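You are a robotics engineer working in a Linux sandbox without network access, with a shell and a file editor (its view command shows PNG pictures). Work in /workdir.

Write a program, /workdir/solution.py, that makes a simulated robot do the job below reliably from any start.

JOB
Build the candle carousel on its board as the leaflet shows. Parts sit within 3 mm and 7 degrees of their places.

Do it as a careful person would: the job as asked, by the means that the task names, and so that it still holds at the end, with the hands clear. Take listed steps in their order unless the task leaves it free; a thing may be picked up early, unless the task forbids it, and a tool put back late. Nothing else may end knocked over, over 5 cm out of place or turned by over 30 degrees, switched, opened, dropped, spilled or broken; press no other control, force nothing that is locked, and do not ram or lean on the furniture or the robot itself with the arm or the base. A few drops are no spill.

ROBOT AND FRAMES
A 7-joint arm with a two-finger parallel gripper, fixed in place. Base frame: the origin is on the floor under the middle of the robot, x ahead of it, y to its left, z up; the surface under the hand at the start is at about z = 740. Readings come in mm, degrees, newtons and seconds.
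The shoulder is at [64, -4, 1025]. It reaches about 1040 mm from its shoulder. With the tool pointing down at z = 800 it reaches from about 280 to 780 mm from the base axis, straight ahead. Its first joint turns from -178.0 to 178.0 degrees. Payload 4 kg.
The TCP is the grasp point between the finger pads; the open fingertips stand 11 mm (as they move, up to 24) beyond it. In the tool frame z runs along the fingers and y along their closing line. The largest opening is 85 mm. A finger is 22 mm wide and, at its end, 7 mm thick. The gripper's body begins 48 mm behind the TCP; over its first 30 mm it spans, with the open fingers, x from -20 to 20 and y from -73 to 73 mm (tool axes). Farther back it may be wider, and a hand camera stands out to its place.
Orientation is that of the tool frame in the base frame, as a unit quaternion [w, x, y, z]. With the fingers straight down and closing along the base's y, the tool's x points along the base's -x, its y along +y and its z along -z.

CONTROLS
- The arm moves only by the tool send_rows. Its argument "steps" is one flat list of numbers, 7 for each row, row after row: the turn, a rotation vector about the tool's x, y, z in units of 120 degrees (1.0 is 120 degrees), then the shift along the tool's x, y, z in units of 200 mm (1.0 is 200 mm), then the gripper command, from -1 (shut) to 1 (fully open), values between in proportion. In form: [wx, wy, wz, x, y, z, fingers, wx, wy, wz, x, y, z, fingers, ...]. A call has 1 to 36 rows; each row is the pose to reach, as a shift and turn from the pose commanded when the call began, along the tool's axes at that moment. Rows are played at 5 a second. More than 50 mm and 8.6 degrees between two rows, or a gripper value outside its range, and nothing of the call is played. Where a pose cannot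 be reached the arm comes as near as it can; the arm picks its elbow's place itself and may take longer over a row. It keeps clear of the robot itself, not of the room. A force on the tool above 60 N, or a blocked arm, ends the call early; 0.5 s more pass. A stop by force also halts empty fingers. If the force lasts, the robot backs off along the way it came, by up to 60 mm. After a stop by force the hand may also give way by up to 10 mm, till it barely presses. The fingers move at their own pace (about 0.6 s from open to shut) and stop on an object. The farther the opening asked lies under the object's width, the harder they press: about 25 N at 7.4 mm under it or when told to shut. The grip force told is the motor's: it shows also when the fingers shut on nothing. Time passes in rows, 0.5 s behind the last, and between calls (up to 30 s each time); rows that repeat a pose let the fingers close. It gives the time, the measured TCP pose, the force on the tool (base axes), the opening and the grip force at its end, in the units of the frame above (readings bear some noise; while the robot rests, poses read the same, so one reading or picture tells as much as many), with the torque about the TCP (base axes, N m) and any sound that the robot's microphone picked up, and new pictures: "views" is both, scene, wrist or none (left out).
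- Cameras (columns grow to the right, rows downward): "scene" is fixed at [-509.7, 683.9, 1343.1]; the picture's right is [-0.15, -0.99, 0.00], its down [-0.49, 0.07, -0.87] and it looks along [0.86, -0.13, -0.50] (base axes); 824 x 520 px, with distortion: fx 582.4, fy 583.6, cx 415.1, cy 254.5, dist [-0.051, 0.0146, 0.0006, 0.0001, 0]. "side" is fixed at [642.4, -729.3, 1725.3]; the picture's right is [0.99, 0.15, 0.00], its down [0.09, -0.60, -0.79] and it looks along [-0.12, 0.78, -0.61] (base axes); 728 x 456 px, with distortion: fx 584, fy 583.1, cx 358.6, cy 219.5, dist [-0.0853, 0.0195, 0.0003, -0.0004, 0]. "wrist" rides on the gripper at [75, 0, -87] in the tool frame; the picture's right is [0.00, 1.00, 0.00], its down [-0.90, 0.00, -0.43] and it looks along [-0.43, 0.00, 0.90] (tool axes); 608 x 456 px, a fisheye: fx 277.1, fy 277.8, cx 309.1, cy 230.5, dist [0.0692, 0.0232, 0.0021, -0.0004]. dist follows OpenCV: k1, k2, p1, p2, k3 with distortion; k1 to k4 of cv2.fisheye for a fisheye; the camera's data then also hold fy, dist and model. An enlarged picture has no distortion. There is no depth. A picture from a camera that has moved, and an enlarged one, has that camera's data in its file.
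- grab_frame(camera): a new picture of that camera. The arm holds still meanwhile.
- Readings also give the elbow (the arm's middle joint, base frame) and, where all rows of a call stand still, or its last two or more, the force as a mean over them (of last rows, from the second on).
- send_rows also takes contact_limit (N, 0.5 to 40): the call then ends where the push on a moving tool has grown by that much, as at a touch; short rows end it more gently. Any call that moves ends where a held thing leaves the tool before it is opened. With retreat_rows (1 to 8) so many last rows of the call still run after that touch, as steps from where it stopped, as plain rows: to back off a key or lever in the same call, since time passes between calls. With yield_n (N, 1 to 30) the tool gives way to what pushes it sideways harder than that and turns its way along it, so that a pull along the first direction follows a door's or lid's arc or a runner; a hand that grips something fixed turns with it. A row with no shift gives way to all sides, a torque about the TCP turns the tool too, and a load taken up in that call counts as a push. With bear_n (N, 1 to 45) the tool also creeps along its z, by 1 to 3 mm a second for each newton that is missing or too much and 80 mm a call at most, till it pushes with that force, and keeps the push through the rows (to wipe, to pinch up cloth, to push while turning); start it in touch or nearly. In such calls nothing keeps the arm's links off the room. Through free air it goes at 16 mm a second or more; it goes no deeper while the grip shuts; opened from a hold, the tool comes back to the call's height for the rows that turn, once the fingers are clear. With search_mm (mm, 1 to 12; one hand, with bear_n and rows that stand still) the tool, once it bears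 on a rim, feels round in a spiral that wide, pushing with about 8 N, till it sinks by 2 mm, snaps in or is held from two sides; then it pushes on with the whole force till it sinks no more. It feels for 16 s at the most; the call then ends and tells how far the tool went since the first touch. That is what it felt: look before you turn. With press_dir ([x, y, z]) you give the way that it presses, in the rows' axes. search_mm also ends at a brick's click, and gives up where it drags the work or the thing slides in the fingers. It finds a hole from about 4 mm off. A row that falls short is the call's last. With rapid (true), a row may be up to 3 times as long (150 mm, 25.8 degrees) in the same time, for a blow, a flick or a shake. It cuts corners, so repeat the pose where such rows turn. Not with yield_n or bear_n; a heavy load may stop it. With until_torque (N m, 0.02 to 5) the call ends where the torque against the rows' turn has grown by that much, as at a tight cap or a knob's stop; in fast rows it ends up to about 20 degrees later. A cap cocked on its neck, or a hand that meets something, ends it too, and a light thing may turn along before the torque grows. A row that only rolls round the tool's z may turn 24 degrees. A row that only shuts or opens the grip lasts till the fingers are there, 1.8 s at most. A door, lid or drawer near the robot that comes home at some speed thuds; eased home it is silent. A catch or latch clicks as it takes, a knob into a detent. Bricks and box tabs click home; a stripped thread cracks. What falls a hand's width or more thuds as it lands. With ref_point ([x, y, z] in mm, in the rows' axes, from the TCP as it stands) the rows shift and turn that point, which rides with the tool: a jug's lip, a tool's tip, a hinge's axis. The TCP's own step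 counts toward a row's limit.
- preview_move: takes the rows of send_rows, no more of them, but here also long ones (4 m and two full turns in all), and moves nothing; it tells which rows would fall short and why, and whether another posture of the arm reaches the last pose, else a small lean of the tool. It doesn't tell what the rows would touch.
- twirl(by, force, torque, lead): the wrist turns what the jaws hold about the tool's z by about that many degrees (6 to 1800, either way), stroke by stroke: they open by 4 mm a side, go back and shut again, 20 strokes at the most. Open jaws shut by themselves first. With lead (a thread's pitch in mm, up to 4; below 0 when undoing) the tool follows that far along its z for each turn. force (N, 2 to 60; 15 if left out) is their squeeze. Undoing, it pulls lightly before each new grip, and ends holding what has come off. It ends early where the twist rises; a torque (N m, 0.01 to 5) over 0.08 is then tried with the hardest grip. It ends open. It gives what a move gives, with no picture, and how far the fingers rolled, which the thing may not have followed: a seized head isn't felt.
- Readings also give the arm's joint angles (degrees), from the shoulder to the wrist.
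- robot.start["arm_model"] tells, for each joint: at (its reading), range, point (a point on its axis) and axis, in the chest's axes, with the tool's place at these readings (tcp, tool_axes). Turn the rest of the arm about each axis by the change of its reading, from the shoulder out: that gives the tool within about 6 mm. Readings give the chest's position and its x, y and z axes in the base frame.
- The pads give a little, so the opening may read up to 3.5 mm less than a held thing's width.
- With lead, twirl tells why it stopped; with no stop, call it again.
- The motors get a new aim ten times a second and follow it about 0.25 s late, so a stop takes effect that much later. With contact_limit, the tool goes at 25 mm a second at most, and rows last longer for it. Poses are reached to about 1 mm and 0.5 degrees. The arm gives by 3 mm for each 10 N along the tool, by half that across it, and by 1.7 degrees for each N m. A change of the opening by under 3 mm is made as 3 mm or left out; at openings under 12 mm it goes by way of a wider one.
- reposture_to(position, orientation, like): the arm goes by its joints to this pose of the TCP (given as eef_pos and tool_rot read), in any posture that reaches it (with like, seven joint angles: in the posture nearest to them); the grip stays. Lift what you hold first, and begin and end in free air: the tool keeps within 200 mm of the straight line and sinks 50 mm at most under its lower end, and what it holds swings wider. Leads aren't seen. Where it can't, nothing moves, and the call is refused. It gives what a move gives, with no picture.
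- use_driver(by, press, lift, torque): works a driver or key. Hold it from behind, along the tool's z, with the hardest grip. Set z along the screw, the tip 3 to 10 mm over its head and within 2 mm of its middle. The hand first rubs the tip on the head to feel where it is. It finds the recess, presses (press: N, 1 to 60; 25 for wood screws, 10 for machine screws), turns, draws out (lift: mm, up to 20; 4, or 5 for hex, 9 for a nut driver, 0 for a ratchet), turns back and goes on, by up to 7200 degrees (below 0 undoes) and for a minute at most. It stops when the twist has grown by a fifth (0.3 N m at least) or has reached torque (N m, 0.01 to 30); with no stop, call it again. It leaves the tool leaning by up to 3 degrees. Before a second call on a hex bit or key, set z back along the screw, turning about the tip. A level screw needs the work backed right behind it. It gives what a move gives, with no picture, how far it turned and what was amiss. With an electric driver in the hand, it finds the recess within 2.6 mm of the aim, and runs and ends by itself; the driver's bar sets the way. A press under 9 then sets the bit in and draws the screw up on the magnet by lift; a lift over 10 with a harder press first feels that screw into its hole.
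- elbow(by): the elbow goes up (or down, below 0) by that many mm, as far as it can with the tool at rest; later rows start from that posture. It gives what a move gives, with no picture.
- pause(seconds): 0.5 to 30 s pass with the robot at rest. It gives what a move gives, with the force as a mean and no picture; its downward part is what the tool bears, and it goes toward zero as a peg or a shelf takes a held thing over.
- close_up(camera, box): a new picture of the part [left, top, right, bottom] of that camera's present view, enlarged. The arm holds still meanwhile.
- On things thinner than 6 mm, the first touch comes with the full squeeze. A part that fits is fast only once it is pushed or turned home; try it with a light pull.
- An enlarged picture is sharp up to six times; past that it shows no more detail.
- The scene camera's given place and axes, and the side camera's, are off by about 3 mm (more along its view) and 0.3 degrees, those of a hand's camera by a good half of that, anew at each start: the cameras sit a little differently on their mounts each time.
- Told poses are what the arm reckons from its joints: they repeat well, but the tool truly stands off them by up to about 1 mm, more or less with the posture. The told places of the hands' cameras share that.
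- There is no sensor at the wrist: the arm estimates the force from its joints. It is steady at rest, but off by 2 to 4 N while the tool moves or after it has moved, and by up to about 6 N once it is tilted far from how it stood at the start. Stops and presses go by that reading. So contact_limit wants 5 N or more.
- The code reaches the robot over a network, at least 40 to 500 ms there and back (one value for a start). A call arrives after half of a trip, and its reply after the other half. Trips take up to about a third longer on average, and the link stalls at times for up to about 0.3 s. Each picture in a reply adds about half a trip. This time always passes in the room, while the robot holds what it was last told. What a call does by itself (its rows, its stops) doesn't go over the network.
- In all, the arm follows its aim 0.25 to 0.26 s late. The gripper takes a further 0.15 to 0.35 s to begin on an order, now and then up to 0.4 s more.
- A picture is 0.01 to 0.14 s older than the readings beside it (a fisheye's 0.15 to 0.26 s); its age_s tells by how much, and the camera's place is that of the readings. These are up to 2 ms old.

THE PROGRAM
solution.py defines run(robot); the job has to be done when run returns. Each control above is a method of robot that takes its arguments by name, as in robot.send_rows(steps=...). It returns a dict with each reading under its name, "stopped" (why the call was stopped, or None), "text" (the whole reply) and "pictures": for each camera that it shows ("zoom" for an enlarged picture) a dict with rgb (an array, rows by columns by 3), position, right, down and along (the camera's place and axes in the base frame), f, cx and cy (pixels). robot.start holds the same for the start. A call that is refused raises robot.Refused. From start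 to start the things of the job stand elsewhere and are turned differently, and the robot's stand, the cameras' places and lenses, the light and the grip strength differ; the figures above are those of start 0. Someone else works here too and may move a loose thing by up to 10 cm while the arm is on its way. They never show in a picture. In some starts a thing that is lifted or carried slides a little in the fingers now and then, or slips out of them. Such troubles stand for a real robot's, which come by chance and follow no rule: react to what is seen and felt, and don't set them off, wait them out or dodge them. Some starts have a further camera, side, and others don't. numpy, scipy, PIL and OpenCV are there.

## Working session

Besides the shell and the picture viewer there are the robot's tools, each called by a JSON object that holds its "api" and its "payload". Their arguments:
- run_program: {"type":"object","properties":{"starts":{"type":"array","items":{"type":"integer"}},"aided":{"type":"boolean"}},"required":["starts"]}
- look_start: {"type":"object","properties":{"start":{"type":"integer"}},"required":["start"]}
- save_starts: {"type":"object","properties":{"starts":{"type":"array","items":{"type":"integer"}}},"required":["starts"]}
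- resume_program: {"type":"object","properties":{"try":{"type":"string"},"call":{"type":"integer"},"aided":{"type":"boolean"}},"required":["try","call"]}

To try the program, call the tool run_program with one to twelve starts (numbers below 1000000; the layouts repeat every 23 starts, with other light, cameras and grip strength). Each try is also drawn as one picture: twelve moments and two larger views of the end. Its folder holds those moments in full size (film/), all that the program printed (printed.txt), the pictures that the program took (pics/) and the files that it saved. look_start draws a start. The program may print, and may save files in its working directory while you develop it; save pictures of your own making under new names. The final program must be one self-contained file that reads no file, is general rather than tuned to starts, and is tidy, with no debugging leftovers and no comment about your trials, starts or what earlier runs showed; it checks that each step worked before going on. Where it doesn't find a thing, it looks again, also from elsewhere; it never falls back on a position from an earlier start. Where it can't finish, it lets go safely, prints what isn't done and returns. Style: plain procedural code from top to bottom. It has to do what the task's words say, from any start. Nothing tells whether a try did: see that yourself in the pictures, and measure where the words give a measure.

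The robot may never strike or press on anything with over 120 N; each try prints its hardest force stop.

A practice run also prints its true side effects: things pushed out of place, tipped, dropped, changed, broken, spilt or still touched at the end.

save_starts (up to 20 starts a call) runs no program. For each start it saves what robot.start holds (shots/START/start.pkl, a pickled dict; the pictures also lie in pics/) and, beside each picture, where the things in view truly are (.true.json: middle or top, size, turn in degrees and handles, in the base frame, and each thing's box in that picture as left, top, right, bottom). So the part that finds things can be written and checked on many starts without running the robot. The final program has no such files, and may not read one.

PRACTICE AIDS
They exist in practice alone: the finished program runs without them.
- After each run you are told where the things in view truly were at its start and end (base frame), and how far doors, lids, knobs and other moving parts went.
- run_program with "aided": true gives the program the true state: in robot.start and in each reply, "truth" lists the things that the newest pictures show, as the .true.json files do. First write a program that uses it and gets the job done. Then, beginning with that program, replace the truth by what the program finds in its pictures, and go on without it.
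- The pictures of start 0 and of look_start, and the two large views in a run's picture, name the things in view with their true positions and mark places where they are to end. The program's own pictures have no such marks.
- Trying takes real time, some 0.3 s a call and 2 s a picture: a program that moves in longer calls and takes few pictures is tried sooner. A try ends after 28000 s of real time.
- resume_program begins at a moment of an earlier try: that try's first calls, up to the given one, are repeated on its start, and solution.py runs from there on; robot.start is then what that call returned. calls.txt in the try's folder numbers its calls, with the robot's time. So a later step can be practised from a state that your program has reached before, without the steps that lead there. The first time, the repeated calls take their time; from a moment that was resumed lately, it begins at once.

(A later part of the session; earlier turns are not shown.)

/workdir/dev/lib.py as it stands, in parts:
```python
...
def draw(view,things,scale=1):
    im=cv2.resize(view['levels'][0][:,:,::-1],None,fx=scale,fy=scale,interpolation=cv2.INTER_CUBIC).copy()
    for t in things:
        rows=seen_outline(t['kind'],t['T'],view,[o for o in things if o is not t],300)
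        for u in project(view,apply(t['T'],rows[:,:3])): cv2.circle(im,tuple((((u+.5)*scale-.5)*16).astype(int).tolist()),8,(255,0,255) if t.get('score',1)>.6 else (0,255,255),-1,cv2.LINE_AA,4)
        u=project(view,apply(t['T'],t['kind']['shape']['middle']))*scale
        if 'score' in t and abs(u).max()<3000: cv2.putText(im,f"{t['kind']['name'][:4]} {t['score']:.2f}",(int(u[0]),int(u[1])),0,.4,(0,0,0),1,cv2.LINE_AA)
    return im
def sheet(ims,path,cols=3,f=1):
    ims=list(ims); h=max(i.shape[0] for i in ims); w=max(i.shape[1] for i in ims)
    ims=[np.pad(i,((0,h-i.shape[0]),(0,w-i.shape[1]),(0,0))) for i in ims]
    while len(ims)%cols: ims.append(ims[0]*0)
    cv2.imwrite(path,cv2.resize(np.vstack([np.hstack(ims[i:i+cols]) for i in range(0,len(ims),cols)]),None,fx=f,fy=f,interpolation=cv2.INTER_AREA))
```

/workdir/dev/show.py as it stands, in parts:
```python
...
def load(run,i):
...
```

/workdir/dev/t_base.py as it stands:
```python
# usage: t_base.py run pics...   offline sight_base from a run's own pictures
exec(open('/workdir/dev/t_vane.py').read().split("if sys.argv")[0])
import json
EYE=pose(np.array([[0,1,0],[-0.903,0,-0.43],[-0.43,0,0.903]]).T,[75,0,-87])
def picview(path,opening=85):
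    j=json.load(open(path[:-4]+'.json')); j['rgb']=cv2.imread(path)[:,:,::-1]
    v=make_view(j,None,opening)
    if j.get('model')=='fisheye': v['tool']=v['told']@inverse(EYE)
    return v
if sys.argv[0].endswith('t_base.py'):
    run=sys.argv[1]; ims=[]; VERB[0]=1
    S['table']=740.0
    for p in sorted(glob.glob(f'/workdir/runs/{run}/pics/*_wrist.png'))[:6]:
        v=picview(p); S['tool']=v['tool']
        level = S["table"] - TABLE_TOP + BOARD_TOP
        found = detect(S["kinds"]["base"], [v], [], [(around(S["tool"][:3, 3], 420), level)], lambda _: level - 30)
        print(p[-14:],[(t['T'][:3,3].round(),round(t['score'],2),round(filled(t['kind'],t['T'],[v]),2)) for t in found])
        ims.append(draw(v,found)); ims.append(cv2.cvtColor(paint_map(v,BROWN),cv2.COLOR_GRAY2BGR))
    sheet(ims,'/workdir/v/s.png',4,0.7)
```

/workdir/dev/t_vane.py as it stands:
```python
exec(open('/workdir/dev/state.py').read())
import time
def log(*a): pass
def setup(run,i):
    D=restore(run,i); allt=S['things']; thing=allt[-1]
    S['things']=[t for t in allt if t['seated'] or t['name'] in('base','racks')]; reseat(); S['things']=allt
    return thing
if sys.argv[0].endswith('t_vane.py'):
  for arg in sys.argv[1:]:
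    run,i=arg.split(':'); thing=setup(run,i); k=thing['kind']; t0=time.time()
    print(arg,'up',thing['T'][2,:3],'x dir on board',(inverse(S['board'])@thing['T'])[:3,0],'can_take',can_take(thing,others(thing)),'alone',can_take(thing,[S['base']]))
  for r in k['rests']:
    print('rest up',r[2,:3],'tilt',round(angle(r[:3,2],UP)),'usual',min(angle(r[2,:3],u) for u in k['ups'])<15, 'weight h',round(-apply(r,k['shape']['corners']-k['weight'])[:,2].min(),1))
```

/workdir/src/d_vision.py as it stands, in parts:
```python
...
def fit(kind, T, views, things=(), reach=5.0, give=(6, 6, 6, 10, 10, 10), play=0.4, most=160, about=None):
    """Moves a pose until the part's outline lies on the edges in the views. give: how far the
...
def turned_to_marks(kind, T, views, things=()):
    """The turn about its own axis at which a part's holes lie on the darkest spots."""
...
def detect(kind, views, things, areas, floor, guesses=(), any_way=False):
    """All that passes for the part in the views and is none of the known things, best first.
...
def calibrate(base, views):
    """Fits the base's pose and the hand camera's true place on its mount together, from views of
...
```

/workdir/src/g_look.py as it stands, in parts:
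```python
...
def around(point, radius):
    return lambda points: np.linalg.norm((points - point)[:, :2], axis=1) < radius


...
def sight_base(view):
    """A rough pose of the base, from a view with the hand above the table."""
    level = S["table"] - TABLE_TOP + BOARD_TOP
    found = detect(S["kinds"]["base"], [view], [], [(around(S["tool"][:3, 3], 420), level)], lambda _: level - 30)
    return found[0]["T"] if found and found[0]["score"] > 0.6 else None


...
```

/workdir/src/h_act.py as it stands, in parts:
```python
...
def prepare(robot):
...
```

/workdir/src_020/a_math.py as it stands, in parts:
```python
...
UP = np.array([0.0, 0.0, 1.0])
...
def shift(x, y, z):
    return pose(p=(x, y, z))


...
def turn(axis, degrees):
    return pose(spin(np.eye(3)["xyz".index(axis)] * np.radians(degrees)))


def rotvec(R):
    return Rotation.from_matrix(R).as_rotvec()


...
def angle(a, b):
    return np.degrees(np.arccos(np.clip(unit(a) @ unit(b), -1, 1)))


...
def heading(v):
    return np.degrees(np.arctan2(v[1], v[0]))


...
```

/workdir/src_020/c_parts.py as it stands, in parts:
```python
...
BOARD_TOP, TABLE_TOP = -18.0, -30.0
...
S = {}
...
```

View /workdir/v/s.png

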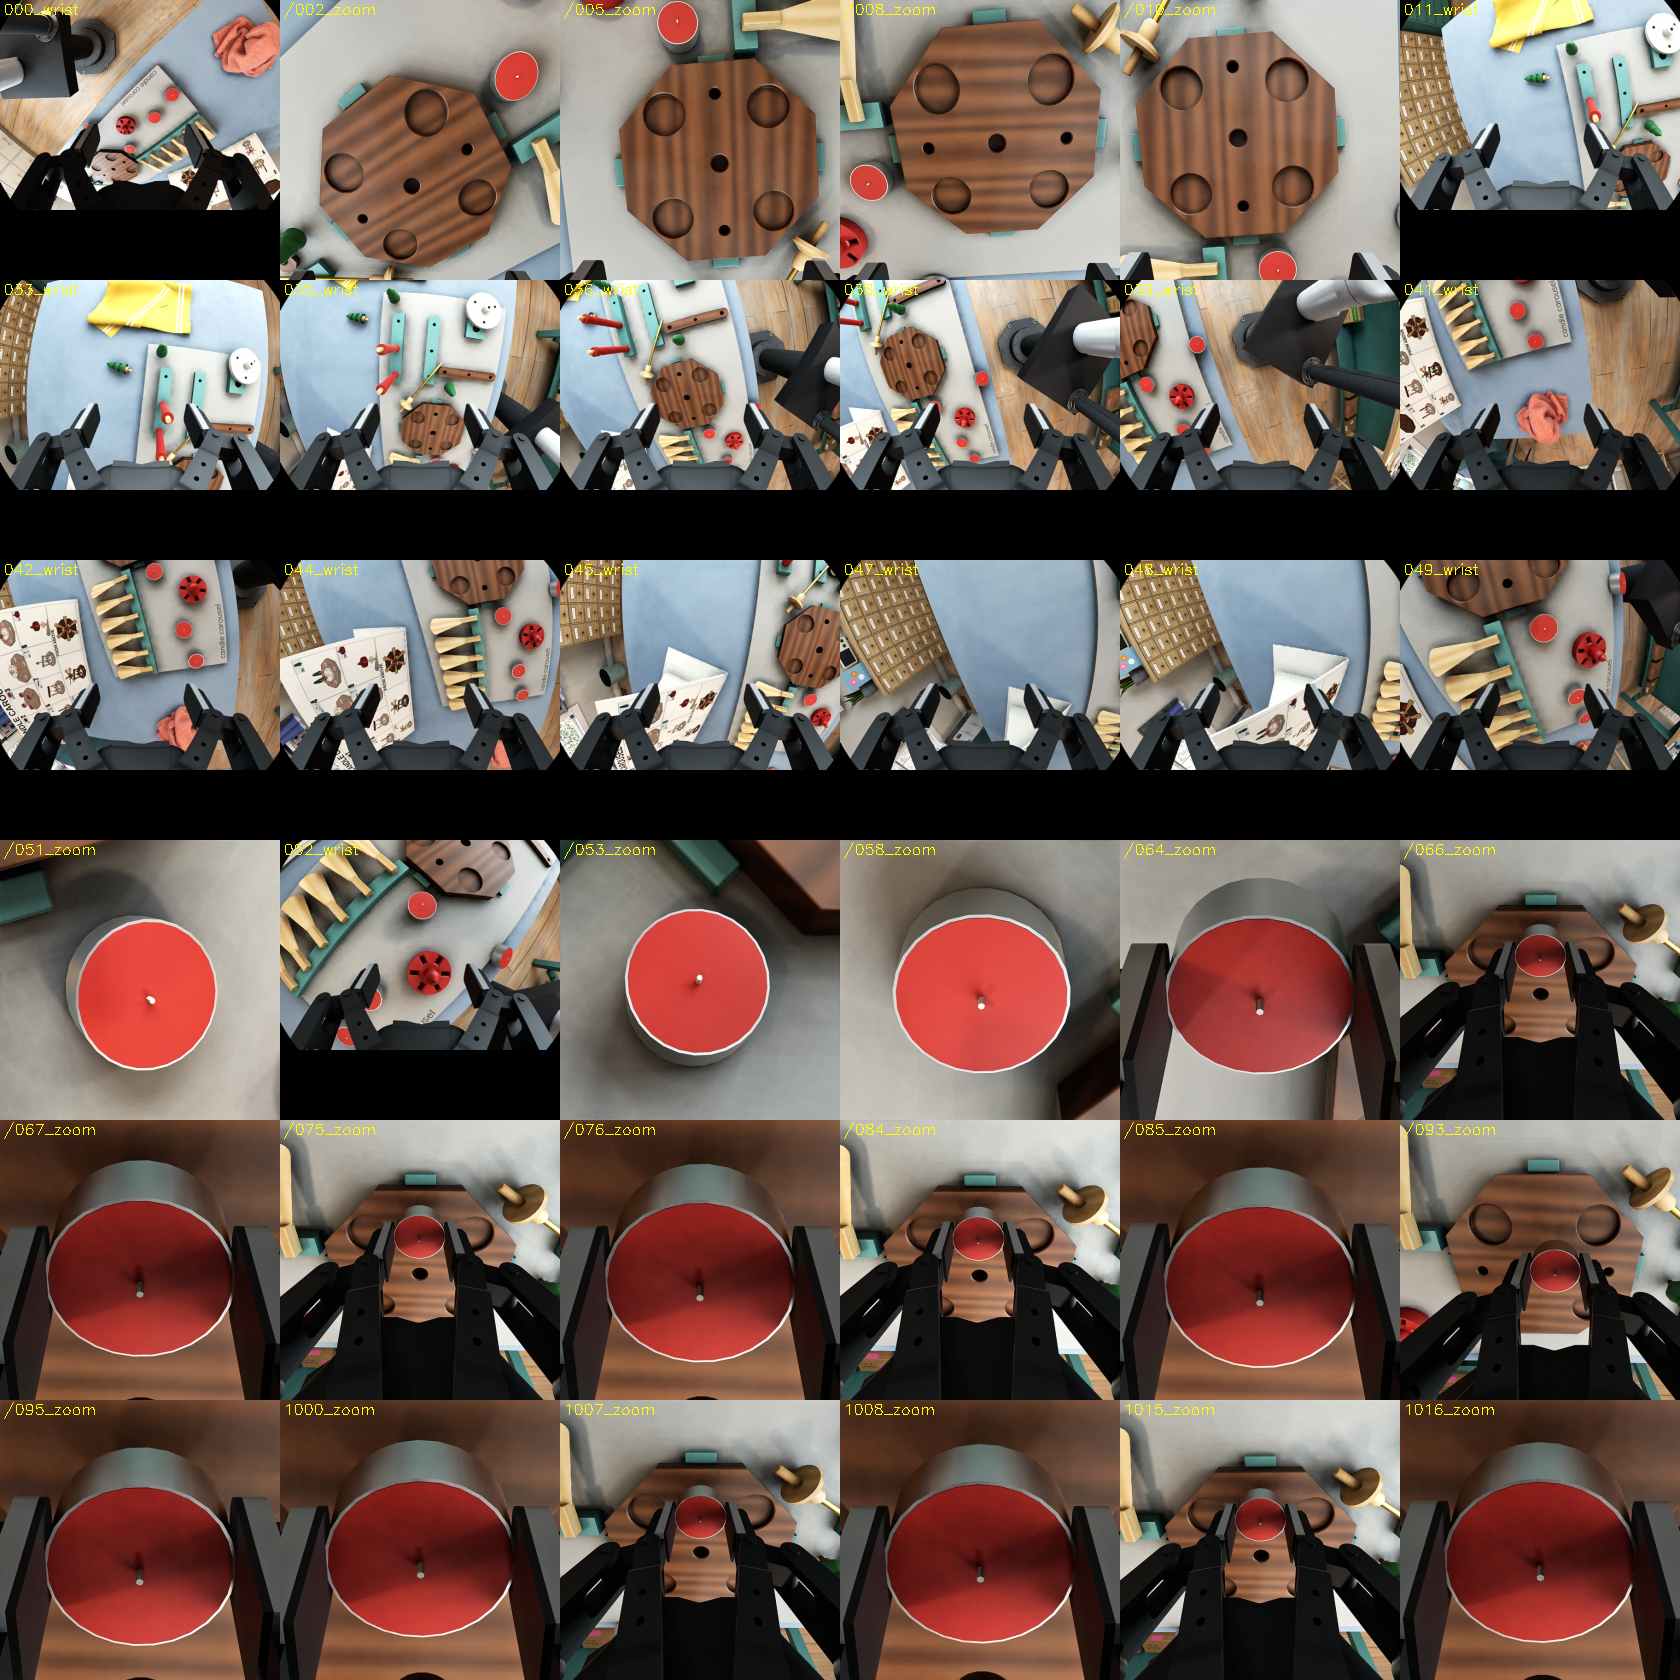

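```bash
cd /workdir && cat dev/state.py; sed -n 75,135p src/c_parts.py | grep -n -A8 '"base"'; cat > dev/t_base2.py <<'E'
exec(open('/workdir/dev/t_base.py').read().split("if sys.argv[0].endswith('t_base")[0])
run=sys.argv[1]; S['table']=740.0; kind=S['kinds']['base']
v=picview(f'/workdir/runs/{run}/pics/000_wrist.png'); S['tool']=v['tool']
level = S["table"] - TABLE_TOP + BOARD_TOP
found = detect(kind, [v], [], [(around(S["tool"][:3, 3], 420), level)], lambda _: level - 30)
print([(t['T'][:3,3].round(),heading(t['T'][:3,0]),angle(t['T'][:3,2],UP),round(t['score'],2)) for t in found])
T=found[0]['T']; views=[picview(p) for p in sorted(glob.glob(f'/workdir/runs/{run}/pics/0[01]?_zoom.png'))[:4]]
top = np.r_[T[:2, 3], S["table"] - TABLE_TOP]
T,s = fit(kind, shift(*top) @ turn("z", heading(T[:3, 0])), views, (), 9, (9, 9, 9, 0.1, 0.1, 5), 1.0); print(T[:3,3],heading(T[:3,0]),s)
T = turned_to_marks(kind, T, views); print(heading(T[:3,0]))
base=dict(kind=kind,T=T); print(calibrate(base,views),base['T'][:3,3],heading(base['T'][:3,0]),S['mount'][:3,3],np.degrees(rotvec(S["mount"][:3, :3])))
sheet([draw(v,found)]+[draw(v,[base]) for v in views],'/workdir/v/s.png',3,0.9)
E
python dev/t_base2.py 020_start145; grep -a "^base" runs/01[789]_start*/log.txt | cut -c1-140
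```

```text
exec(open('/workdir/dev/show.py').read().split("if __name__")[0])
for f in ('e_arm','f_plan','g_look','h_act'): exec(compile(open(f'/workdir/src/{f}.py').read(),f,'exec'))
exec(open('/workdir/dev/why.py').read())
def keep(*a): pass
def restore(run,i):
    D=load(run,i)
    corners = np.array([(x * BOARD[0], y * BOARD[1], BOARD_TOP) for x, y in ((1, 1), (-1, 1), (-1, -1), (1, -1))])
    S.update(board=D['base'],room=D['room'],arm=D['arm'],eye=D['eye'],aim=D['aim'],tool=D['aim'],grip=D['grip'],held=None,things=D['things'],width=40.,reading=dict(opening=40.),lost=[],struck=[],blocked=[],shunned=[],surveys=0,unsure=False,
      rim=np.vstack([line_points(a, b, 4.0) for a, b in zip(corners, np.roll(corners, 1, axis=0))]))
    S['base']=next((t for t in D['things'] if t['name']=='base'),None); S['seats']=list_seats()
    return D
def reseat(tol=12):
    """assigns the restored seated things to seats (by nearest pose)"""
    for t in S['things']:
        if t['name']=='base' : t['seat']=None
    for seat in S['seats']:
        if carrier(seat) is None: continue
        g=goal_of(seat); c=[t for t in S['things'] if t['kind'] is seat['kind'] and t['seat'] is None and np.linalg.norm(t['T'][:3,3]-g[:3,3])<tol]
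        if c: seat['thing']=c[0]; c[0]['seat']=seat
6:    describe("base", BROWN, [(BROWN, prism(octagon, -18, 0))],
7-             [hole(8.35, -1), hole(5.2, -1, 66), hole(5.2, -1, -66)]
8-             + [(METAL, circle(19.6, -1, x, y), UP) for x in (-50, 50) for y in (-50, 50)], 2, ups=[UP])
9-    describe("racks", TEAL, [(TEAL, block(*r[:4], BOARD_TOP, r[4])) for r in RACKS])
10-
11-    slot = np.array([(16, -2.55, 14.2), (26, -2.55, 14.2), (26, 2.55, 14.2), (16, 2.55, 14.2)])
12-    describe("hub", RED, [(RED, lathe((29.7, 0), (29.7, 16))), (RED, lathe((9, 16), (9, 35.5), (3.2, 39))),
13-                          (RED, lathe((3.2, 39), (5.7, 45), (0.8, 52)))],
14-             [(HOLE, apply(turn("z", a), slot), UP) for a in range(0, 360, 60)], 6, (0, 0, 10),
[(array([458., 325., 768.]), np.float64(44.28469907611745), np.float64(2.2526622138819685), np.float64(0.69))]
[455.38 327.8  769.48] 44.984383206856776 0.8706436645841961
-45.01561045943321
0.9175 [455.39 327.8  770.18] -45.03466257371128 [ 0.39  0.71 -0.5 ] [ 0.06 -0.06 -0.01]
runs/017_start101/log.txt:base [420.86 433.77 770.48] -44.75 0.87 [0.64 2.76 1.47] [-0.3   0.04 -0.  ]
runs/017_start103/log.txt:base [419.63 434.5  768.99] -45.18 0.91 [-0.09  0.59 -1.82] [-0.01 -0.02 -0.  ]
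runs/017_start105/log.txt:base [386.4  399.44 770.64] -45.09 0.88 [-0.05  1.01  0.98] [-0.09  0.06  0.03]
runs/017_start107/log.txt:base [385.78 399.68 769.31] -45.02 0.89 [-0.37 -0.25 -1.99] [0.06 0.02 0.  ]
runs/017_start109/log.txt:base [350.67 435.49 771.36] -44.86 0.91 [0.97 1.21 1.03] [ 0.    0.03 -0.01]
runs/017_start111/log.txt:base [455.23 399.73 769.31] -44.94 0.92 [-1.   -0.61 -1.41] [-0.03 -0.   -0.01]
runs/017_start20/log.txt:base [384.89 399.83 770.13] -44.93 0.89 [ 0.16  0.13 -1.14] [0.09 0.06 0.02]
runs/017_start21/log.txt:base [604.87  10.89 770.95] -90.08 0.87 [ 0.79 -0.23  1.99] [-0.04  0.12  0.04]
runs/017_start22/log.txt:base [351.04 433.64 769.04] -44.96 0.87 [-0.04 -0.89 -2.28] [0.11 0.05 0.01]
runs/017_start95/log.txt:base [455.08 -39.16 770.16] -90.09 0.89 [-0.28  0.18  0.97] [ 0.   -0.03  0.  ]
runs/017_start97/log.txt:base [455.31 -39.62 769.8 ] -90.0 0.92 [ 0.47 -0.4  -1.5 ] [ 0.13 -0.   -0.01]
runs/017_start99/log.txt:base [457.15 328.39 769.89] -45.0 0.88 [ 0.33 -0.06 -0.77] [ 0.06  0.   -0.  ]
runs/018_start112/log.txt:base [385.07 400.03 768.93] -44.98 0.87 [-1.11 -0.55 -1.86] [0.06 0.01 0.01]
runs/018_start113/log.txt:base [604.34   9.36 770.09] -90.04 0.92 [-0.24 -0.78  0.32] [ 0.14 -0.01 -0.  ]
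runs/018_start114/log.txt:base [349.89 435.63 770.86] -44.99 0.9 [-0.13 -0.87  0.28] [ 0.12 -0.02 -0.  ]
runs/018_start115/log.txt:base [421.54 435.06 770.78] -44.98 0.87 [ 1.08 -0.39  2.41] [0.02 0.09 0.02]
runs/018_start116/log.txt:base [384.45 327.73 770.46] -44.93 0.9 [ 1.38 -0.54 -1.21] [-0.02  0.12  0.05]
runs/018_start117/log.txt:base [453.92 110.17 770.33] -90.06 0.88 [-0.17  0.66  1.86] [-0.09 -0.   -0.  ]
runs/018_start118/log.txt:base [455.03 -38.28 770.85] -89.96 0.87 [ 0.49 -0.47 -0.38] [0.02 0.01 0.03]
runs/018_start119/log.txt:base [455.57 400.35 770.63] -44.81 0.93 [0.82 0.87 0.58] [-0.04  0.   -0.  ]
runs/018_start120/log.txt:base [456.56 -39.92 769.24] -89.95 0.87 [ 1.63 -1.15 -0.42] [0.1  0.11 0.01]
runs/018_start121/log.txt:base [349.74 365.09 769.5 ] -44.75 0.89 [ 1.44  1.39 -0.25] [-0.07  0.12  0.04]
runs/018_start122/log.txt:base [455.35 328.54 770.78] -45.07 0.9 [-1.   -0.68  0.59] [ 0.   -0.05  0.01]
runs/018_start20/log.txt:base [384.91 399.81 770.04] -44.94 0.89 [ 0.18  0.09 -1.11] [0.08 0.06 0.02]
runs/019_start122/log.txt:base [455.35 328.53 770.74] -45.07 0.89 [-0.94 -0.55  0.61] [ 0.02 -0.06  0.01]
runs/019_start123/log.txt:base [384.12 400.37 771.2 ] -44.83 0.92 [ 0.77 -0.43  0.45] [-0.06  0.09  0.03]
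runs/019_start124/log.txt:base [421.44 435.37 771.22] -45.18 0.87 [ 0.77 -0.71  2.69] [0.02 0.09 0.02]
runs/019_start125/log.txt:base [454.61 329.26 770.57] -44.74 0.88 [0.74 0.08 0.98] [-0.04 -0.05 -0.  ]
runs/019_start126/log.txt:base [421.4  433.54 770.82] -44.86 0.91 [-0.16  1.15  0.85] [-0.08  0.08  0.01]
runs/019_start127/log.txt:base [421.34 294.36 769.11] -44.88 0.91 [-1.24  0.23 -1.73] [-0.11 -0.05  0.  ]
runs/019_start128/log.txt:base [385.95 399.07 770.55] -44.98 0.86 [-0.37  1.25  0.99] [-0.17 -0.06 -0.03]
runs/019_start129/log.txt:base [503.74  59.75 771.41] -90.04 0.81 [-0.3  -1.37  3.47] [ 0.06 -0.06 -0.02]
runs/019_start130/log.txt:base [387.04 400.86 769.41] -44.83 0.91 [-0.49 -0.17  0.8 ] [-0.03 -0.05 -0.04]
runs/019_start131/log.txt:base [455.84  10.4  770.03] -90.12 0.87 [ 0.04 -2.11  0.32] [0.17 0.04 0.02]
runs/019_start132/log.txt:base [349.4  435.04 768.85] -45.03 0.89 [-0.21 -0.24 -1.29] [0.09 0.06 0.01]
runs/019_start133/log.txt:base [314.74 398.85 769.97] -45.04 0.87 [1.48 0.49 0.24] [-0.04  0.17  0.02]
```

View /workdir/v/s.png

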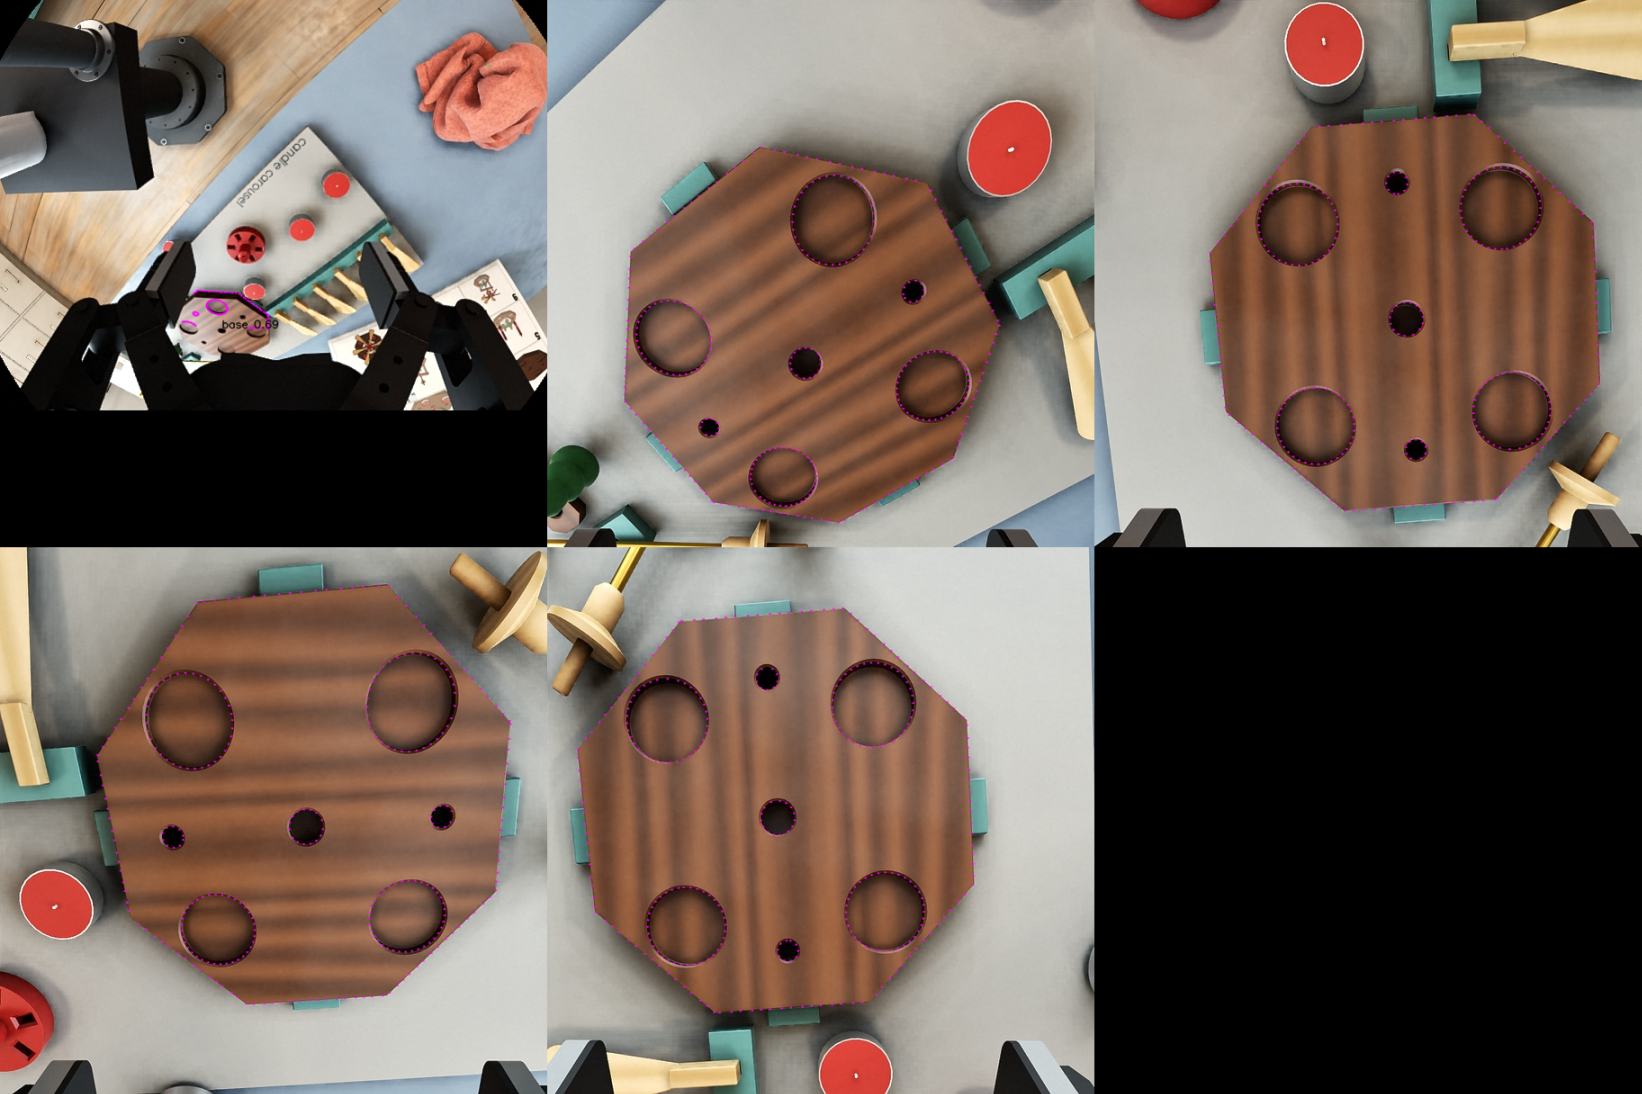

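{"api": "save_starts", "payload": {"starts": [144,145,1000,1001,1002,1003,1004,1005,1006,1007,1008,1009,1010,1011,1012,1013,1014,1015,1016,1017]}}

```text
shots/144: start.pkl, pics/000_scene.true.json, pics/000_wrist.true.json, pics/000_side.true.json
shots/145: start.pkl, pics/000_scene.true.json, pics/000_wrist.true.json, pics/000_side.true.json
shots/1000: start.pkl, pics/000_scene.true.json, pics/000_wrist.true.json, pics/000_side.true.json
shots/1001: start.pkl, pics/000_scene.true.json, pics/000_wrist.true.json, pics/000_side.true.json
shots/1002: start.pkl, pics/000_scene.true.json, pics/000_wrist.true.json, pics/000_side.true.json
shots/1003: start.pkl, pics/000_scene.true.json, pics/000_wrist.true.json, pics/000_side.true.json
shots/1004: start.pkl, pics/000_scene.true.json, pics/000_wrist.true.json, pics/000_side.true.json
shots/1005: start.pkl, pics/000_scene.true.json, pics/000_wrist.true.json, pics/000_side.true.json
shots/1006: start.pkl, pics/000_scene.true.json, pics/000_wrist.true.json, pics/000_side.true.json
shots/1007: start.pkl, pics/000_scene.true.json, pics/000_wrist.true.json, pics/000_side.true.json
shots/1008: start.pkl, pics/000_scene.true.json, pics/000_wrist.true.json, pics/000_side.true.json
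shots/1009: start.pkl, pics/000_scene.true.json, pics/000_wrist.true.json, pics/000_side.true.json
shots/1010: start.pkl, pics/000_scene.true.json, pics/000_wrist.true.json, pics/000_side.true.json
shots/1011: start.pkl, pics/000_scene.true.json, pics/000_wrist.true.json, pics/000_side.true.json
shots/1012: start.pkl, pics/000_scene.true.json, pics/000_wrist.true.json, pics/000_side.true.json
shots/1013: start.pkl, pics/000_scene.true.json, pics/000_wrist.true.json, pics/000_side.true.json
shots/1014: start.pkl, pics/000_scene.true.json, pics/000_wrist.true.json, pics/000_side.true.json
shots/1015: start.pkl, pics/000_scene.true.json, pics/000_wrist.true.json, pics/000_side.true.json
shots/1016: start.pkl, pics/000_scene.true.json, pics/000_wrist.true.json, pics/000_side.true.json
shots/1017: start.pkl, pics/000_scene.true.json, pics/000_wrist.true.json, pics/000_side.true.json
```

```bash
cd /workdir; ls shots | wc -l; ls shots/145 shots/145/pics; sed -n 1,135p src/e_arm.py
```

```text
40
shots/145:
pics
start.pkl

shots/145/pics:
000_scene.json
000_scene.png
000_scene.true.json
000_side.json
000_side.png
000_side.true.json
000_wrist.json
000_wrist.png
000_wrist.true.json


# ---------------------------------------------------------------- the arm

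def learn_arm():
    """Link lengths, from the arm's model with all joints turned back to zero."""
    start = S["robot"].start
    model = start["arm_model"]
    points = np.array(model["point"] + [model["tcp"]], float) + start["chest position"]
    for k in range(6, -1, -1):
        R = spin(unit(model["axis"][k]) * -np.radians(model["at"][k]))
        points[k + 1:] = (points[k + 1:] - points[k]) @ R.T + points[k]
    heights = points[:, 2]
    S["arm"] = dict(shoulder=np.array([*points[0, :2], heights[1]]), side=points[5, 1] - points[0, 1],
                    upper=heights[3] - heights[1], fore=heights[5] - heights[3], hand=heights[7] - heights[5])


def joints_for(T):
    """Joint angles of the elbow-up posture for one tool pose or many; stretched out where the arm is too short."""
    arm = S["arm"]
    upper, fore = arm["upper"], arm["fore"]
    x, y, z = (T[..., :3, 3] - arm["hand"] * T[..., :3, 2] - arm["shoulder"]).T
    out = np.sqrt(np.maximum(x * x + y * y - arm["side"] ** 2, 1.0))
    q4 = np.arccos(np.clip((out * out + z * z - upper ** 2 - fore ** 2) / (2 * upper * fore), -1, 1))
    q1 = np.arctan2(y, x) - np.arctan2(arm["side"], out)
    q2 = np.arctan2(out, z) - np.arctan2(fore * np.sin(q4), upper + fore * np.cos(q4))
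    c1, s1, c2, s2 = np.cos(q1), np.sin(q1), np.cos(q2 + q4), np.sin(q2 + q4)
    forearm = np.array([[c1 * c2, s1 * c2, -s2], [-s1, c1, 0 * c1], [c1 * s2, s1 * s2, c2]])
    M = np.einsum("ij...,...jk->ik...", forearm, T[..., :3, :3])
    q5, q6 = -np.arctan2(M[1, 2], M[0, 2]), np.arccos(np.clip(M[2, 2], -1, 1))
    return np.degrees([q1, q2, 0 * q1, q4, q5, q6, -np.arctan2(-M[2, 1], M[2, 0])])


def tool_for(q):
    arm = S["arm"]
    return (shift(*arm["shoulder"]) @ turn("z", q[0]) @ shift(0, arm["side"], 0) @ turn("y", q[1])
            @ shift(0, 0, arm["upper"]) @ turn("y", q[3]) @ shift(0, 0, arm["fore"]) @ turn("z", -q[4])
            @ turn("y", q[5]) @ turn("z", 180 - q[6]) @ shift(0, 0, arm["hand"]))


def ease(T):
    """How many degrees the nearest joint has left to its working limit at a tool pose."""
    q = joints_for(T)
    return np.min([98 + 0.6 * q[1] - abs(q[0]), q[3] - 14, 141 - q[3], 105 - abs(q[4]), q[5] - 14, 113 - q[5],
                   166 - abs(q[6])], axis=0)


def take_reading(reply):
    w, x, y, z = reply["tool_rot"]
    S["reading"] = reply
    S["tool"] = pose(Rotation.from_quat([x, y, z, w]).as_matrix(), S["offset"] + reply["eef_pos"])
    log("reading", reply["time"], S["tool"][:3, 3], reply["wrist_force"], reply["opening"], reply["grasp_force"], reply["joint angles"], reply["stopped"], [l for l in reply["text"].split("\n") if l.split(":")[0] not in QUIET])  # DBG
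    return reply


def rows_for(start, poses):
    rows = []
    for T in poses:
        step = inverse(start) @ T
        rows += [*np.degrees(rotvec(step[:3, :3])) / 120, *step[:3, 3] / 200, S["width"] / 42.5 - 1]
    return [float(v) for v in rows]


def play(poses, **options):
    """Sends tool poses as rows, in as many calls as needed. False when a call was cut short."""
    while poses:
        count = 1
        while count < min(36, len(poses)) and apart(S["aim"], poses[count])[1] < 160:
            count += 1
        now, poses = poses[:count], poses[count:]
        extra = {k: v for k, v in options.items() if k != "views" or not poses}
        reply = take_reading(S["robot"].send_rows(steps=rows_for(S["aim"], now), **extra))
        distance, degrees = apart(S["tool"], now[-1])
        log("   aim error", (S["tool"][:3, 3] - now[-1][:3, 3]).round(1), round(degrees, 2), len(now), extra)  # DBG
        if reply["stopped"] or distance > 12 or degrees > 4:
            line = [between(a, b, s) for a, b in zip([S["aim"]] + now, now) for s in np.linspace(0, 1, 11)]
            S["aim"] = min(line, key=lambda T: np.dot(apart(T, S["tool"]), (1, 2)))
            if np.dot(apart(S["aim"], S["tool"]), (1, 2)) > 9:
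                S["aim"] = S["tool"]
            return False
        S["aim"] = now[-1]
    return True


def paced(poses, speed, rate=8.0):
    """Rows along a path of poses, at most speed (mm) and rate (degrees) apart, eased at both ends."""
    gaps = [apart(a, b) for a, b in zip(poses, poses[1:])]
    clock = np.r_[0, np.cumsum([max(d / speed, a / rate) + 1e-9 for d, a in gaps])]
    count = int(np.ceil(clock[-1]))
    steps = np.ones(count) if count < 3 else np.r_[0.5, np.ones(count - 1), 0.5]
    rows = []
    for t in np.cumsum(steps) / steps.sum() * clock[-1]:
        k = min(np.searchsorted(clock, t), len(gaps))
        rows.append(between(poses[k - 1], poses[k], (t - clock[k - 1]) / (clock[k] - clock[k - 1])))
    return rows


def move(T, speed=40.0, rest=0, **options):
    """A straight move, then so many rows at rest."""
    return play(paced([S["aim"], T], speed) + [T] * rest, **options)


def set_fingers(width, rest=2):
    S["width"] = float(np.clip(width, 0, 85))
    play([S["aim"]] * rest)


def aim_for(T):
    """The aim that brings the tool to a near pose, allowing for how it stands off its aim now."""
    return T @ inverse(S["tool"]) @ S["aim"]


def sweep(A, B):
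    """Tool poses from A to B with all joints turning evenly."""
    a, b = joints_for(A), joints_for(B)
    if apart(A, S["aim"])[1] < 20:
        a[6] = S["reading"]["joint angles"][6] + wrap(a[6] - S["reading"]["joint angles"][6])
    count = int(max(np.abs(b - a).max() / 10, apart(A, B)[0] / 30)) + 2
    return [A] + [tool_for(a + (b - a) * k / count) for k in range(1, count)] + [B]


def raise_elbow(**options):
    """The arm lets its elbow wander: this brings it back up. False where the shoulder has turned over."""
    if np.abs(joints_for(S["tool"]) - S["reading"]["joint angles"])[[0, 2]].max() > 20:
        take_reading(S["robot"].elbow(by=200))
        play([S["aim"]] * 2, **options)
    return abs(S["reading"]["joint angles"][2]) < 60


def turn_shoulder_back(high):
    """Goes to a pose high over everything and changes to the elbow-up posture there."""
    log("TURN SHOULDER", S["tool"][:3, 3], high[:3, 3])  # DBG
    move(high, 25, rest=1)
    take_reading(S["robot"].reposture_to(position=S["reading"]["eef_pos"], orientation=S["reading"]["tool_rot"],
                                         like=[float(q) for q in joints_for(S["tool"])]))
```

```bash
cd /workdir && cat > dev/t_base3.py <<'E'
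# exact replay of find_base on a run's own pictures
exec(open('/workdir/dev/t_base.py').read().split("if sys.argv[0].endswith('t_base")[0])
class R: pass
def begin(n):
    r=R(); r.start=pickle.load(open(f'/workdir/shots/{n}/start.pkl','rb')); prepare(r); return r
if sys.argv[0].endswith('t_base3.py'):
  run=sys.argv[1]; begin(run.split('start')[1]); kind=S['kinds']['base']
  T=sight_base(S['lens']); print(T[:3,3],heading(T[:3,0]),angle(T[:3,2],UP))
  views=[picview(p) for p in sorted(glob.glob(f'/workdir/runs/{run}/pics/0[01]?_zoom.png'))[:4]]
  top = np.r_[T[:2, 3], S["table"] - TABLE_TOP]; outward=heading(top - S["arm"]["shoulder"])
  for v,(roll,tilt) in zip(views,((150, 0), (90, 20), (0, 0), (-90, 20))):
    v['tool']=shift(*top) @ turn("z", outward + roll) @ turn("y", -tilt) @ turn("x", 180) @ shift(-15, 0, -185)
    print((v['tool']@S['eye'])[:3,3]-v['told'][:3,3])
  T,s = fit(kind, shift(*top) @ turn("z", heading(T[:3, 0])), views, (), 9, (9, 9, 9, 0.1, 0.1, 5), 1.0); print(T[:3,3],heading(T[:3,0]),s)
  T = turned_to_marks(kind, T, views); print(heading(T[:3,0]))
  base=dict(kind=kind,T=T); print(calibrate(base,views),base['T'][:3,3],heading(base['T'][:3,0]),S['mount'][:3,3],np.degrees(rotvec(S["mount"][:3, :3])))
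E
python dev/t_base3.py 020_start145; python - <<'E'
import json,glob,numpy as np
for f in sorted(glob.glob('/workdir/runs/020_start145/pics/0[0-6]?_*.json')):
    j=json.load(open(f)); print(f[-15:],j['position'],j['along'])
E
```

```text
/000_scene.json [493.0, -610.4, 1307.1] [-0.0441, 0.8892, -0.4554]
s/000_side.json [280.2, -1091.5, 1966.9] [0.0644, 0.7919, -0.6073]
/000_wrist.json [29.8, 441.0, 1083.6] [0.4289, 0.0001, -0.9034]
s/002_zoom.json [380.4, 312.8, 1042.4] [0.4247, 0.0782, -0.902]
s/005_zoom.json [464.3, 295.5, 1047.0] [0.06, -0.0693, -0.9958]
s/008_zoom.json [485.5, 362.9, 1042.8] [-0.3281, -0.2767, -0.9032]
s/010_zoom.json [416.1, 351.7, 1047.2] [-0.0629, 0.0753, -0.9952]
/011_wrist.json [755.3, 205.5, 1067.6] [0.1091, 0.3561, -0.928]
/014_wrist.json [755.2, 205.4, 1067.5] [0.1099, 0.3564, -0.9278]
/015_wrist.json [665.7, 238.6, 1082.4] [-0.232, 0.1899, -0.954]
/018_wrist.json [665.6, 238.6, 1082.5] [-0.2314, 0.1902, -0.9541]
/019_wrist.json [485.7, 238.2, 1082.1] [-0.1535, 0.2602, -0.9532]
/021_wrist.json [305.6, 238.2, 1081.7] [-0.1539, 0.2601, -0.9533]
/022_wrist.json [199.5, 299.9, 1067.9] [-0.368, 0.0797, -0.9264]
/024_wrist.json [199.4, 416.2, 1068.0] [-0.3549, 0.4317, -0.8293]
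/025_wrist.json [322.0, 383.2, 1068.3] [-0.1954, 0.522, -0.8302]
/027_wrist.json [437.9, 394.5, 1067.6] [-0.02, 0.4968, -0.8677]
/028_wrist.json [575.3, 445.0, 1067.3] [0.0332, 0.2926, -0.9557]
/030_wrist.json [754.2, 318.2, 1025.8] [0.0984, 0.7008, -0.7065]
/031_wrist.json [644.6, 534.8, 1067.9] [-0.024, 0.1012, -0.9946]
/033_wrist.json [755.1, 226.5, 1067.8] [0.0396, 0.0905, -0.9951]
/035_wrist.json [665.6, 193.1, 1082.2] [-0.2301, 0.1946, -0.9535]
/036_wrist.json [485.8, 193.0, 1082.6] [-0.1518, 0.2603, -0.9535]
/038_wrist.json [305.5, 193.3, 1082.0] [-0.152, 0.2602, -0.9535]
/039_wrist.json [198.8, 255.0, 1068.0] [-0.3653, 0.0775, -0.9277]
/041_wrist.json [142.0, 433.4, 1068.0] [-0.1959, 0.5232, -0.8294]
/042_wrist.json [258.1, 444.5, 1068.3] [-0.0185, 0.4932, -0.8697]
/044_wrist.json [436.9, 444.1, 1067.8] [-0.014, 0.4936, -0.8696]
/045_wrist.json [617.9, 443.6, 1067.6] [-0.0944, 0.4345, -0.8957]
/047_wrist.json [752.8, 368.0, 1025.3] [0.1065, 0.701, -0.7052]
/048_wrist.json [643.5, 458.9, 1026.3] [0.1047, 0.6987, -0.7077]
/049_wrist.json [394.9, 399.2, 933.5] [-0.4222, 0.2588, -0.8688]
s/051_zoom.json [395.0, 399.2, 933.6] [-0.4221, 0.2589, -0.8688]
/052_wrist.json [292.7, 417.6, 933.4] [-0.0308, -0.0988, -0.9946]
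s/053_zoom.json [292.8, 417.6, 933.4] [-0.0308, -0.0988, -0.9946]
s/058_zoom.json [340.8, 475.2, 917.6] [0.0016, -0.433, -0.9014]
s/064_zoom.json [340.2, 475.3, 903.1] [-0.0015, -0.4319, -0.9019]
s/066_zoom.json [558.2, 429.7, 908.2] [-0.2977, -0.2934, -0.9085]
s/067_zoom.json [558.2, 429.7, 908.3] [-0.2977, -0.2933, -0.9086]Traceback (most recent call last):
  File "/workdir/dev/t_base3.py", line 7, in <module>
    run=sys.argv[1]; begin(run.split('start')[1]); kind=S['kinds']['base']
                     ~~~~~^^^^^^^^^^^^^^^^^^^^^^^
  File "/workdir/dev/t_base3.py", line 5, in begin
    r=R(); r.start=pickle.load(open(f'/workdir/shots/{n}/start.pkl','rb')); prepare(r); return r
                                                                            ~~~~~~~^^^
  File "h_act", line 575, in prepare
  File "e_arm", line 52, in take_reading
NameError: name 'QUIET' is not defined
```

```bash
cd /workdir && sed -i 's/^class R: pass/class R: pass\nQUIET=()/' dev/t_base3.py && python dev/t_base3.py 020_start145
```

```text
[454.22 327.73 770.95] 3.747111304432197 5.655975130202217
[14.87  3.7   0.5 ]
[12.69  3.1  -0.04]
[14.16  4.02  0.1 ]
[15.34  5.15 -0.24]
[455.35 327.82 769.53] -0.04168239249081032 0.8192061143436256
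-45.041680564912
0.918125 [455.39 327.8  770.18] -45.03488921851316 [ 0.39  0.71 -0.5 ] [ 0.06 -0.06 -0.01]
```

```bash
cd /workdir && python - <<'E'
s=open('dev/t_base3.py').read()
s=s.replace("def begin(n):\n    r=R(); r.start=pickle.load(open(f'/workdir/shots/{n}/start.pkl','rb')); prepare(r)","def begin(n,run=None):\n    r=R(); r.start=pickle.load(open(f'/workdir/shots/{n}/start.pkl','rb'))\n    if run:\n        im=cv2.imread(f'/workdir/runs/{run}/pics/000_wrist.png')[:,:,::-1]; print('diff',np.abs(im.astype(int)-r.start['pictures']['wrist']['rgb']).mean()); r.start['pictures']['wrist']['rgb']=im\n    prepare(r)")
s=s.replace("begin(run.split('start')[1])","begin(run.split('start')[1],run)")
open('dev/t_base3.py','w').write(s)
E
python dev/t_base3.py 020_start145
```

```text
diff 0.021173582256078793
[439.56 324.92 772.97] 0.9033603671127732 8.634346327581145
[0.38 0.05 0.5 ]
[-1.55  0.63 -0.04]
[-1.07  1.87  0.1 ]
[ 0.27  2.02 -0.24]
[445.75 327.84 769.55] -0.06111788365094935 0.30870937171942403
-0.06111788365094935
0.824375 [455.37 327.82 770.16] -0.016766176608334713 [ 0.34  0.67 -0.5 ] [ 0.05 -0.05 -0.01]
```

{"api": "save_starts", "payload": {"starts": [1018,1019,1020,1021,1022,1023,1024,1025,1026,1027,1028,1029,1030,1031,1032,1033,1034,1035,1036,1037]}}

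```text
shots/1018: start.pkl, pics/000_scene.true.json, pics/000_wrist.true.json, pics/000_side.true.json
shots/1019: start.pkl, pics/000_scene.true.json, pics/000_wrist.true.json, pics/000_side.true.json
shots/1020: start.pkl, pics/000_scene.true.json, pics/000_wrist.true.json, pics/000_side.true.json
shots/1021: start.pkl, pics/000_scene.true.json, pics/000_wrist.true.json, pics/000_side.true.json
shots/1022: start.pkl, pics/000_scene.true.json, pics/000_wrist.true.json, pics/000_side.true.json
shots/1023: start.pkl, pics/000_scene.true.json, pics/000_wrist.true.json, pics/000_side.true.json
shots/1024: start.pkl, pics/000_scene.true.json, pics/000_wrist.true.json, pics/000_side.true.json
shots/1025: start.pkl, pics/000_scene.true.json, pics/000_wrist.true.json, pics/000_side.true.json
shots/1026: start.pkl, pics/000_scene.true.json, pics/000_wrist.true.json, pics/000_side.true.json
shots/1027: start.pkl, pics/000_scene.true.json, pics/000_wrist.true.json, pics/000_side.true.json
shots/1028: start.pkl, pics/000_scene.true.json, pics/000_wrist.true.json, pics/000_side.true.json
shots/1029: start.pkl, pics/000_scene.true.json, pics/000_wrist.true.json, pics/000_side.true.json
shots/1030: start.pkl, pics/000_scene.true.json, pics/000_wrist.true.json, pics/000_side.true.json
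shots/1031: start.pkl, pics/000_scene.true.json, pics/000_wrist.true.json, pics/000_side.true.json
shots/1032: start.pkl, pics/000_scene.true.json, pics/000_wrist.true.json, pics/000_side.true.json
shots/1033: start.pkl, pics/000_scene.true.json, pics/000_wrist.true.json, pics/000_side.true.json
shots/1034: start.pkl, pics/000_scene.true.json, pics/000_wrist.true.json, pics/000_side.true.json
shots/1035: start.pkl, pics/000_scene.true.json, pics/000_wrist.true.json, pics/000_side.true.json
shots/1036: start.pkl, pics/000_scene.true.json, pics/000_wrist.true.json, pics/000_side.true.json
shots/1037: start.pkl, pics/000_scene.true.json, pics/000_wrist.true.json, pics/000_side.true.json
```

{"api": "save_starts", "payload": {"starts": [1038,1039,1040,1041,1042,1043,1044,1045,1046,1047,1048,1049,1050,1051,1052,1053,1054,1055,1056,1057]}}

```text
shots/1038: start.pkl, pics/000_scene.true.json, pics/000_wrist.true.json, pics/000_side.true.json
shots/1039: start.pkl, pics/000_scene.true.json, pics/000_wrist.true.json, pics/000_side.true.json
shots/1040: start.pkl, pics/000_scene.true.json, pics/000_wrist.true.json, pics/000_side.true.json
shots/1041: start.pkl, pics/000_scene.true.json, pics/000_wrist.true.json, pics/000_side.true.json
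shots/1042: start.pkl, pics/000_scene.true.json, pics/000_wrist.true.json, pics/000_side.true.json
shots/1043: start.pkl, pics/000_scene.true.json, pics/000_wrist.true.json, pics/000_side.true.json
shots/1044: start.pkl, pics/000_scene.true.json, pics/000_wrist.true.json, pics/000_side.true.json
shots/1045: start.pkl, pics/000_scene.true.json, pics/000_wrist.true.json, pics/000_side.true.json
shots/1046: start.pkl, pics/000_scene.true.json, pics/000_wrist.true.json, pics/000_side.true.json
shots/1047: start.pkl, pics/000_scene.true.json, pics/000_wrist.true.json, pics/000_side.true.json
shots/1048: start.pkl, pics/000_scene.true.json, pics/000_wrist.true.json, pics/000_side.true.json
shots/1049: start.pkl, pics/000_scene.true.json, pics/000_wrist.true.json, pics/000_side.true.json
shots/1050: start.pkl, pics/000_scene.true.json, pics/000_wrist.true.json, pics/000_side.true.json
shots/1051: start.pkl, pics/000_scene.true.json, pics/000_wrist.true.json, pics/000_side.true.json
shots/1052: start.pkl, pics/000_scene.true.json, pics/000_wrist.true.json, pics/000_side.true.json
shots/1053: start.pkl, pics/000_scene.true.json, pics/000_wrist.true.json, pics/000_side.true.json
shots/1054: start.pkl, pics/000_scene.true.json, pics/000_wrist.true.json, pics/000_side.true.json
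shots/1055: start.pkl, pics/000_scene.true.json, pics/000_wrist.true.json, pics/000_side.true.json
shots/1056: start.pkl, pics/000_scene.true.json, pics/000_wrist.true.json, pics/000_side.true.json
shots/1057: start.pkl, pics/000_scene.true.json, pics/000_wrist.true.json, pics/000_side.true.json
```

{"api": "save_starts", "payload": {"starts": [1058,1059,1060,1061,1062,1063,1064,1065,1066,1067,1068,1069,1070,1071,1072,1073,1074,1075,1076,1077]}}

```text
shots/1058: start.pkl, pics/000_scene.true.json, pics/000_wrist.true.json, pics/000_side.true.json
shots/1059: start.pkl, pics/000_scene.true.json, pics/000_wrist.true.json, pics/000_side.true.json
shots/1060: start.pkl, pics/000_scene.true.json, pics/000_wrist.true.json, pics/000_side.true.json
shots/1061: start.pkl, pics/000_scene.true.json, pics/000_wrist.true.json, pics/000_side.true.json
shots/1062: start.pkl, pics/000_scene.true.json, pics/000_wrist.true.json, pics/000_side.true.json
shots/1063: start.pkl, pics/000_scene.true.json, pics/000_wrist.true.json, pics/000_side.true.json
shots/1064: start.pkl, pics/000_scene.true.json, pics/000_wrist.true.json, pics/000_side.true.json
shots/1065: start.pkl, pics/000_scene.true.json, pics/000_wrist.true.json, pics/000_side.true.json
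shots/1066: start.pkl, pics/000_scene.true.json, pics/000_wrist.true.json, pics/000_side.true.json
shots/1067: start.pkl, pics/000_scene.true.json, pics/000_wrist.true.json, pics/000_side.true.json
shots/1068: start.pkl, pics/000_scene.true.json, pics/000_wrist.true.json, pics/000_side.true.json
shots/1069: start.pkl, pics/000_scene.true.json, pics/000_wrist.true.json, pics/000_side.true.json
shots/1070: start.pkl, pics/000_scene.true.json, pics/000_wrist.true.json, pics/000_side.true.json
shots/1071: start.pkl, pics/000_scene.true.json, pics/000_wrist.true.json, pics/000_side.true.json
shots/1072: start.pkl, pics/000_scene.true.json, pics/000_wrist.true.json, pics/000_side.true.json
shots/1073: start.pkl, pics/000_scene.true.json, pics/000_wrist.true.json, pics/000_side.true.json
shots/1074: start.pkl, pics/000_scene.true.json, pics/000_wrist.true.json, pics/000_side.true.json
shots/1075: start.pkl, pics/000_scene.true.json, pics/000_wrist.true.json, pics/000_side.true.json
shots/1076: start.pkl, pics/000_scene.true.json, pics/000_wrist.true.json, pics/000_side.true.json
shots/1077: start.pkl, pics/000_scene.true.json, pics/000_wrist.true.json, pics/000_side.true.json
```

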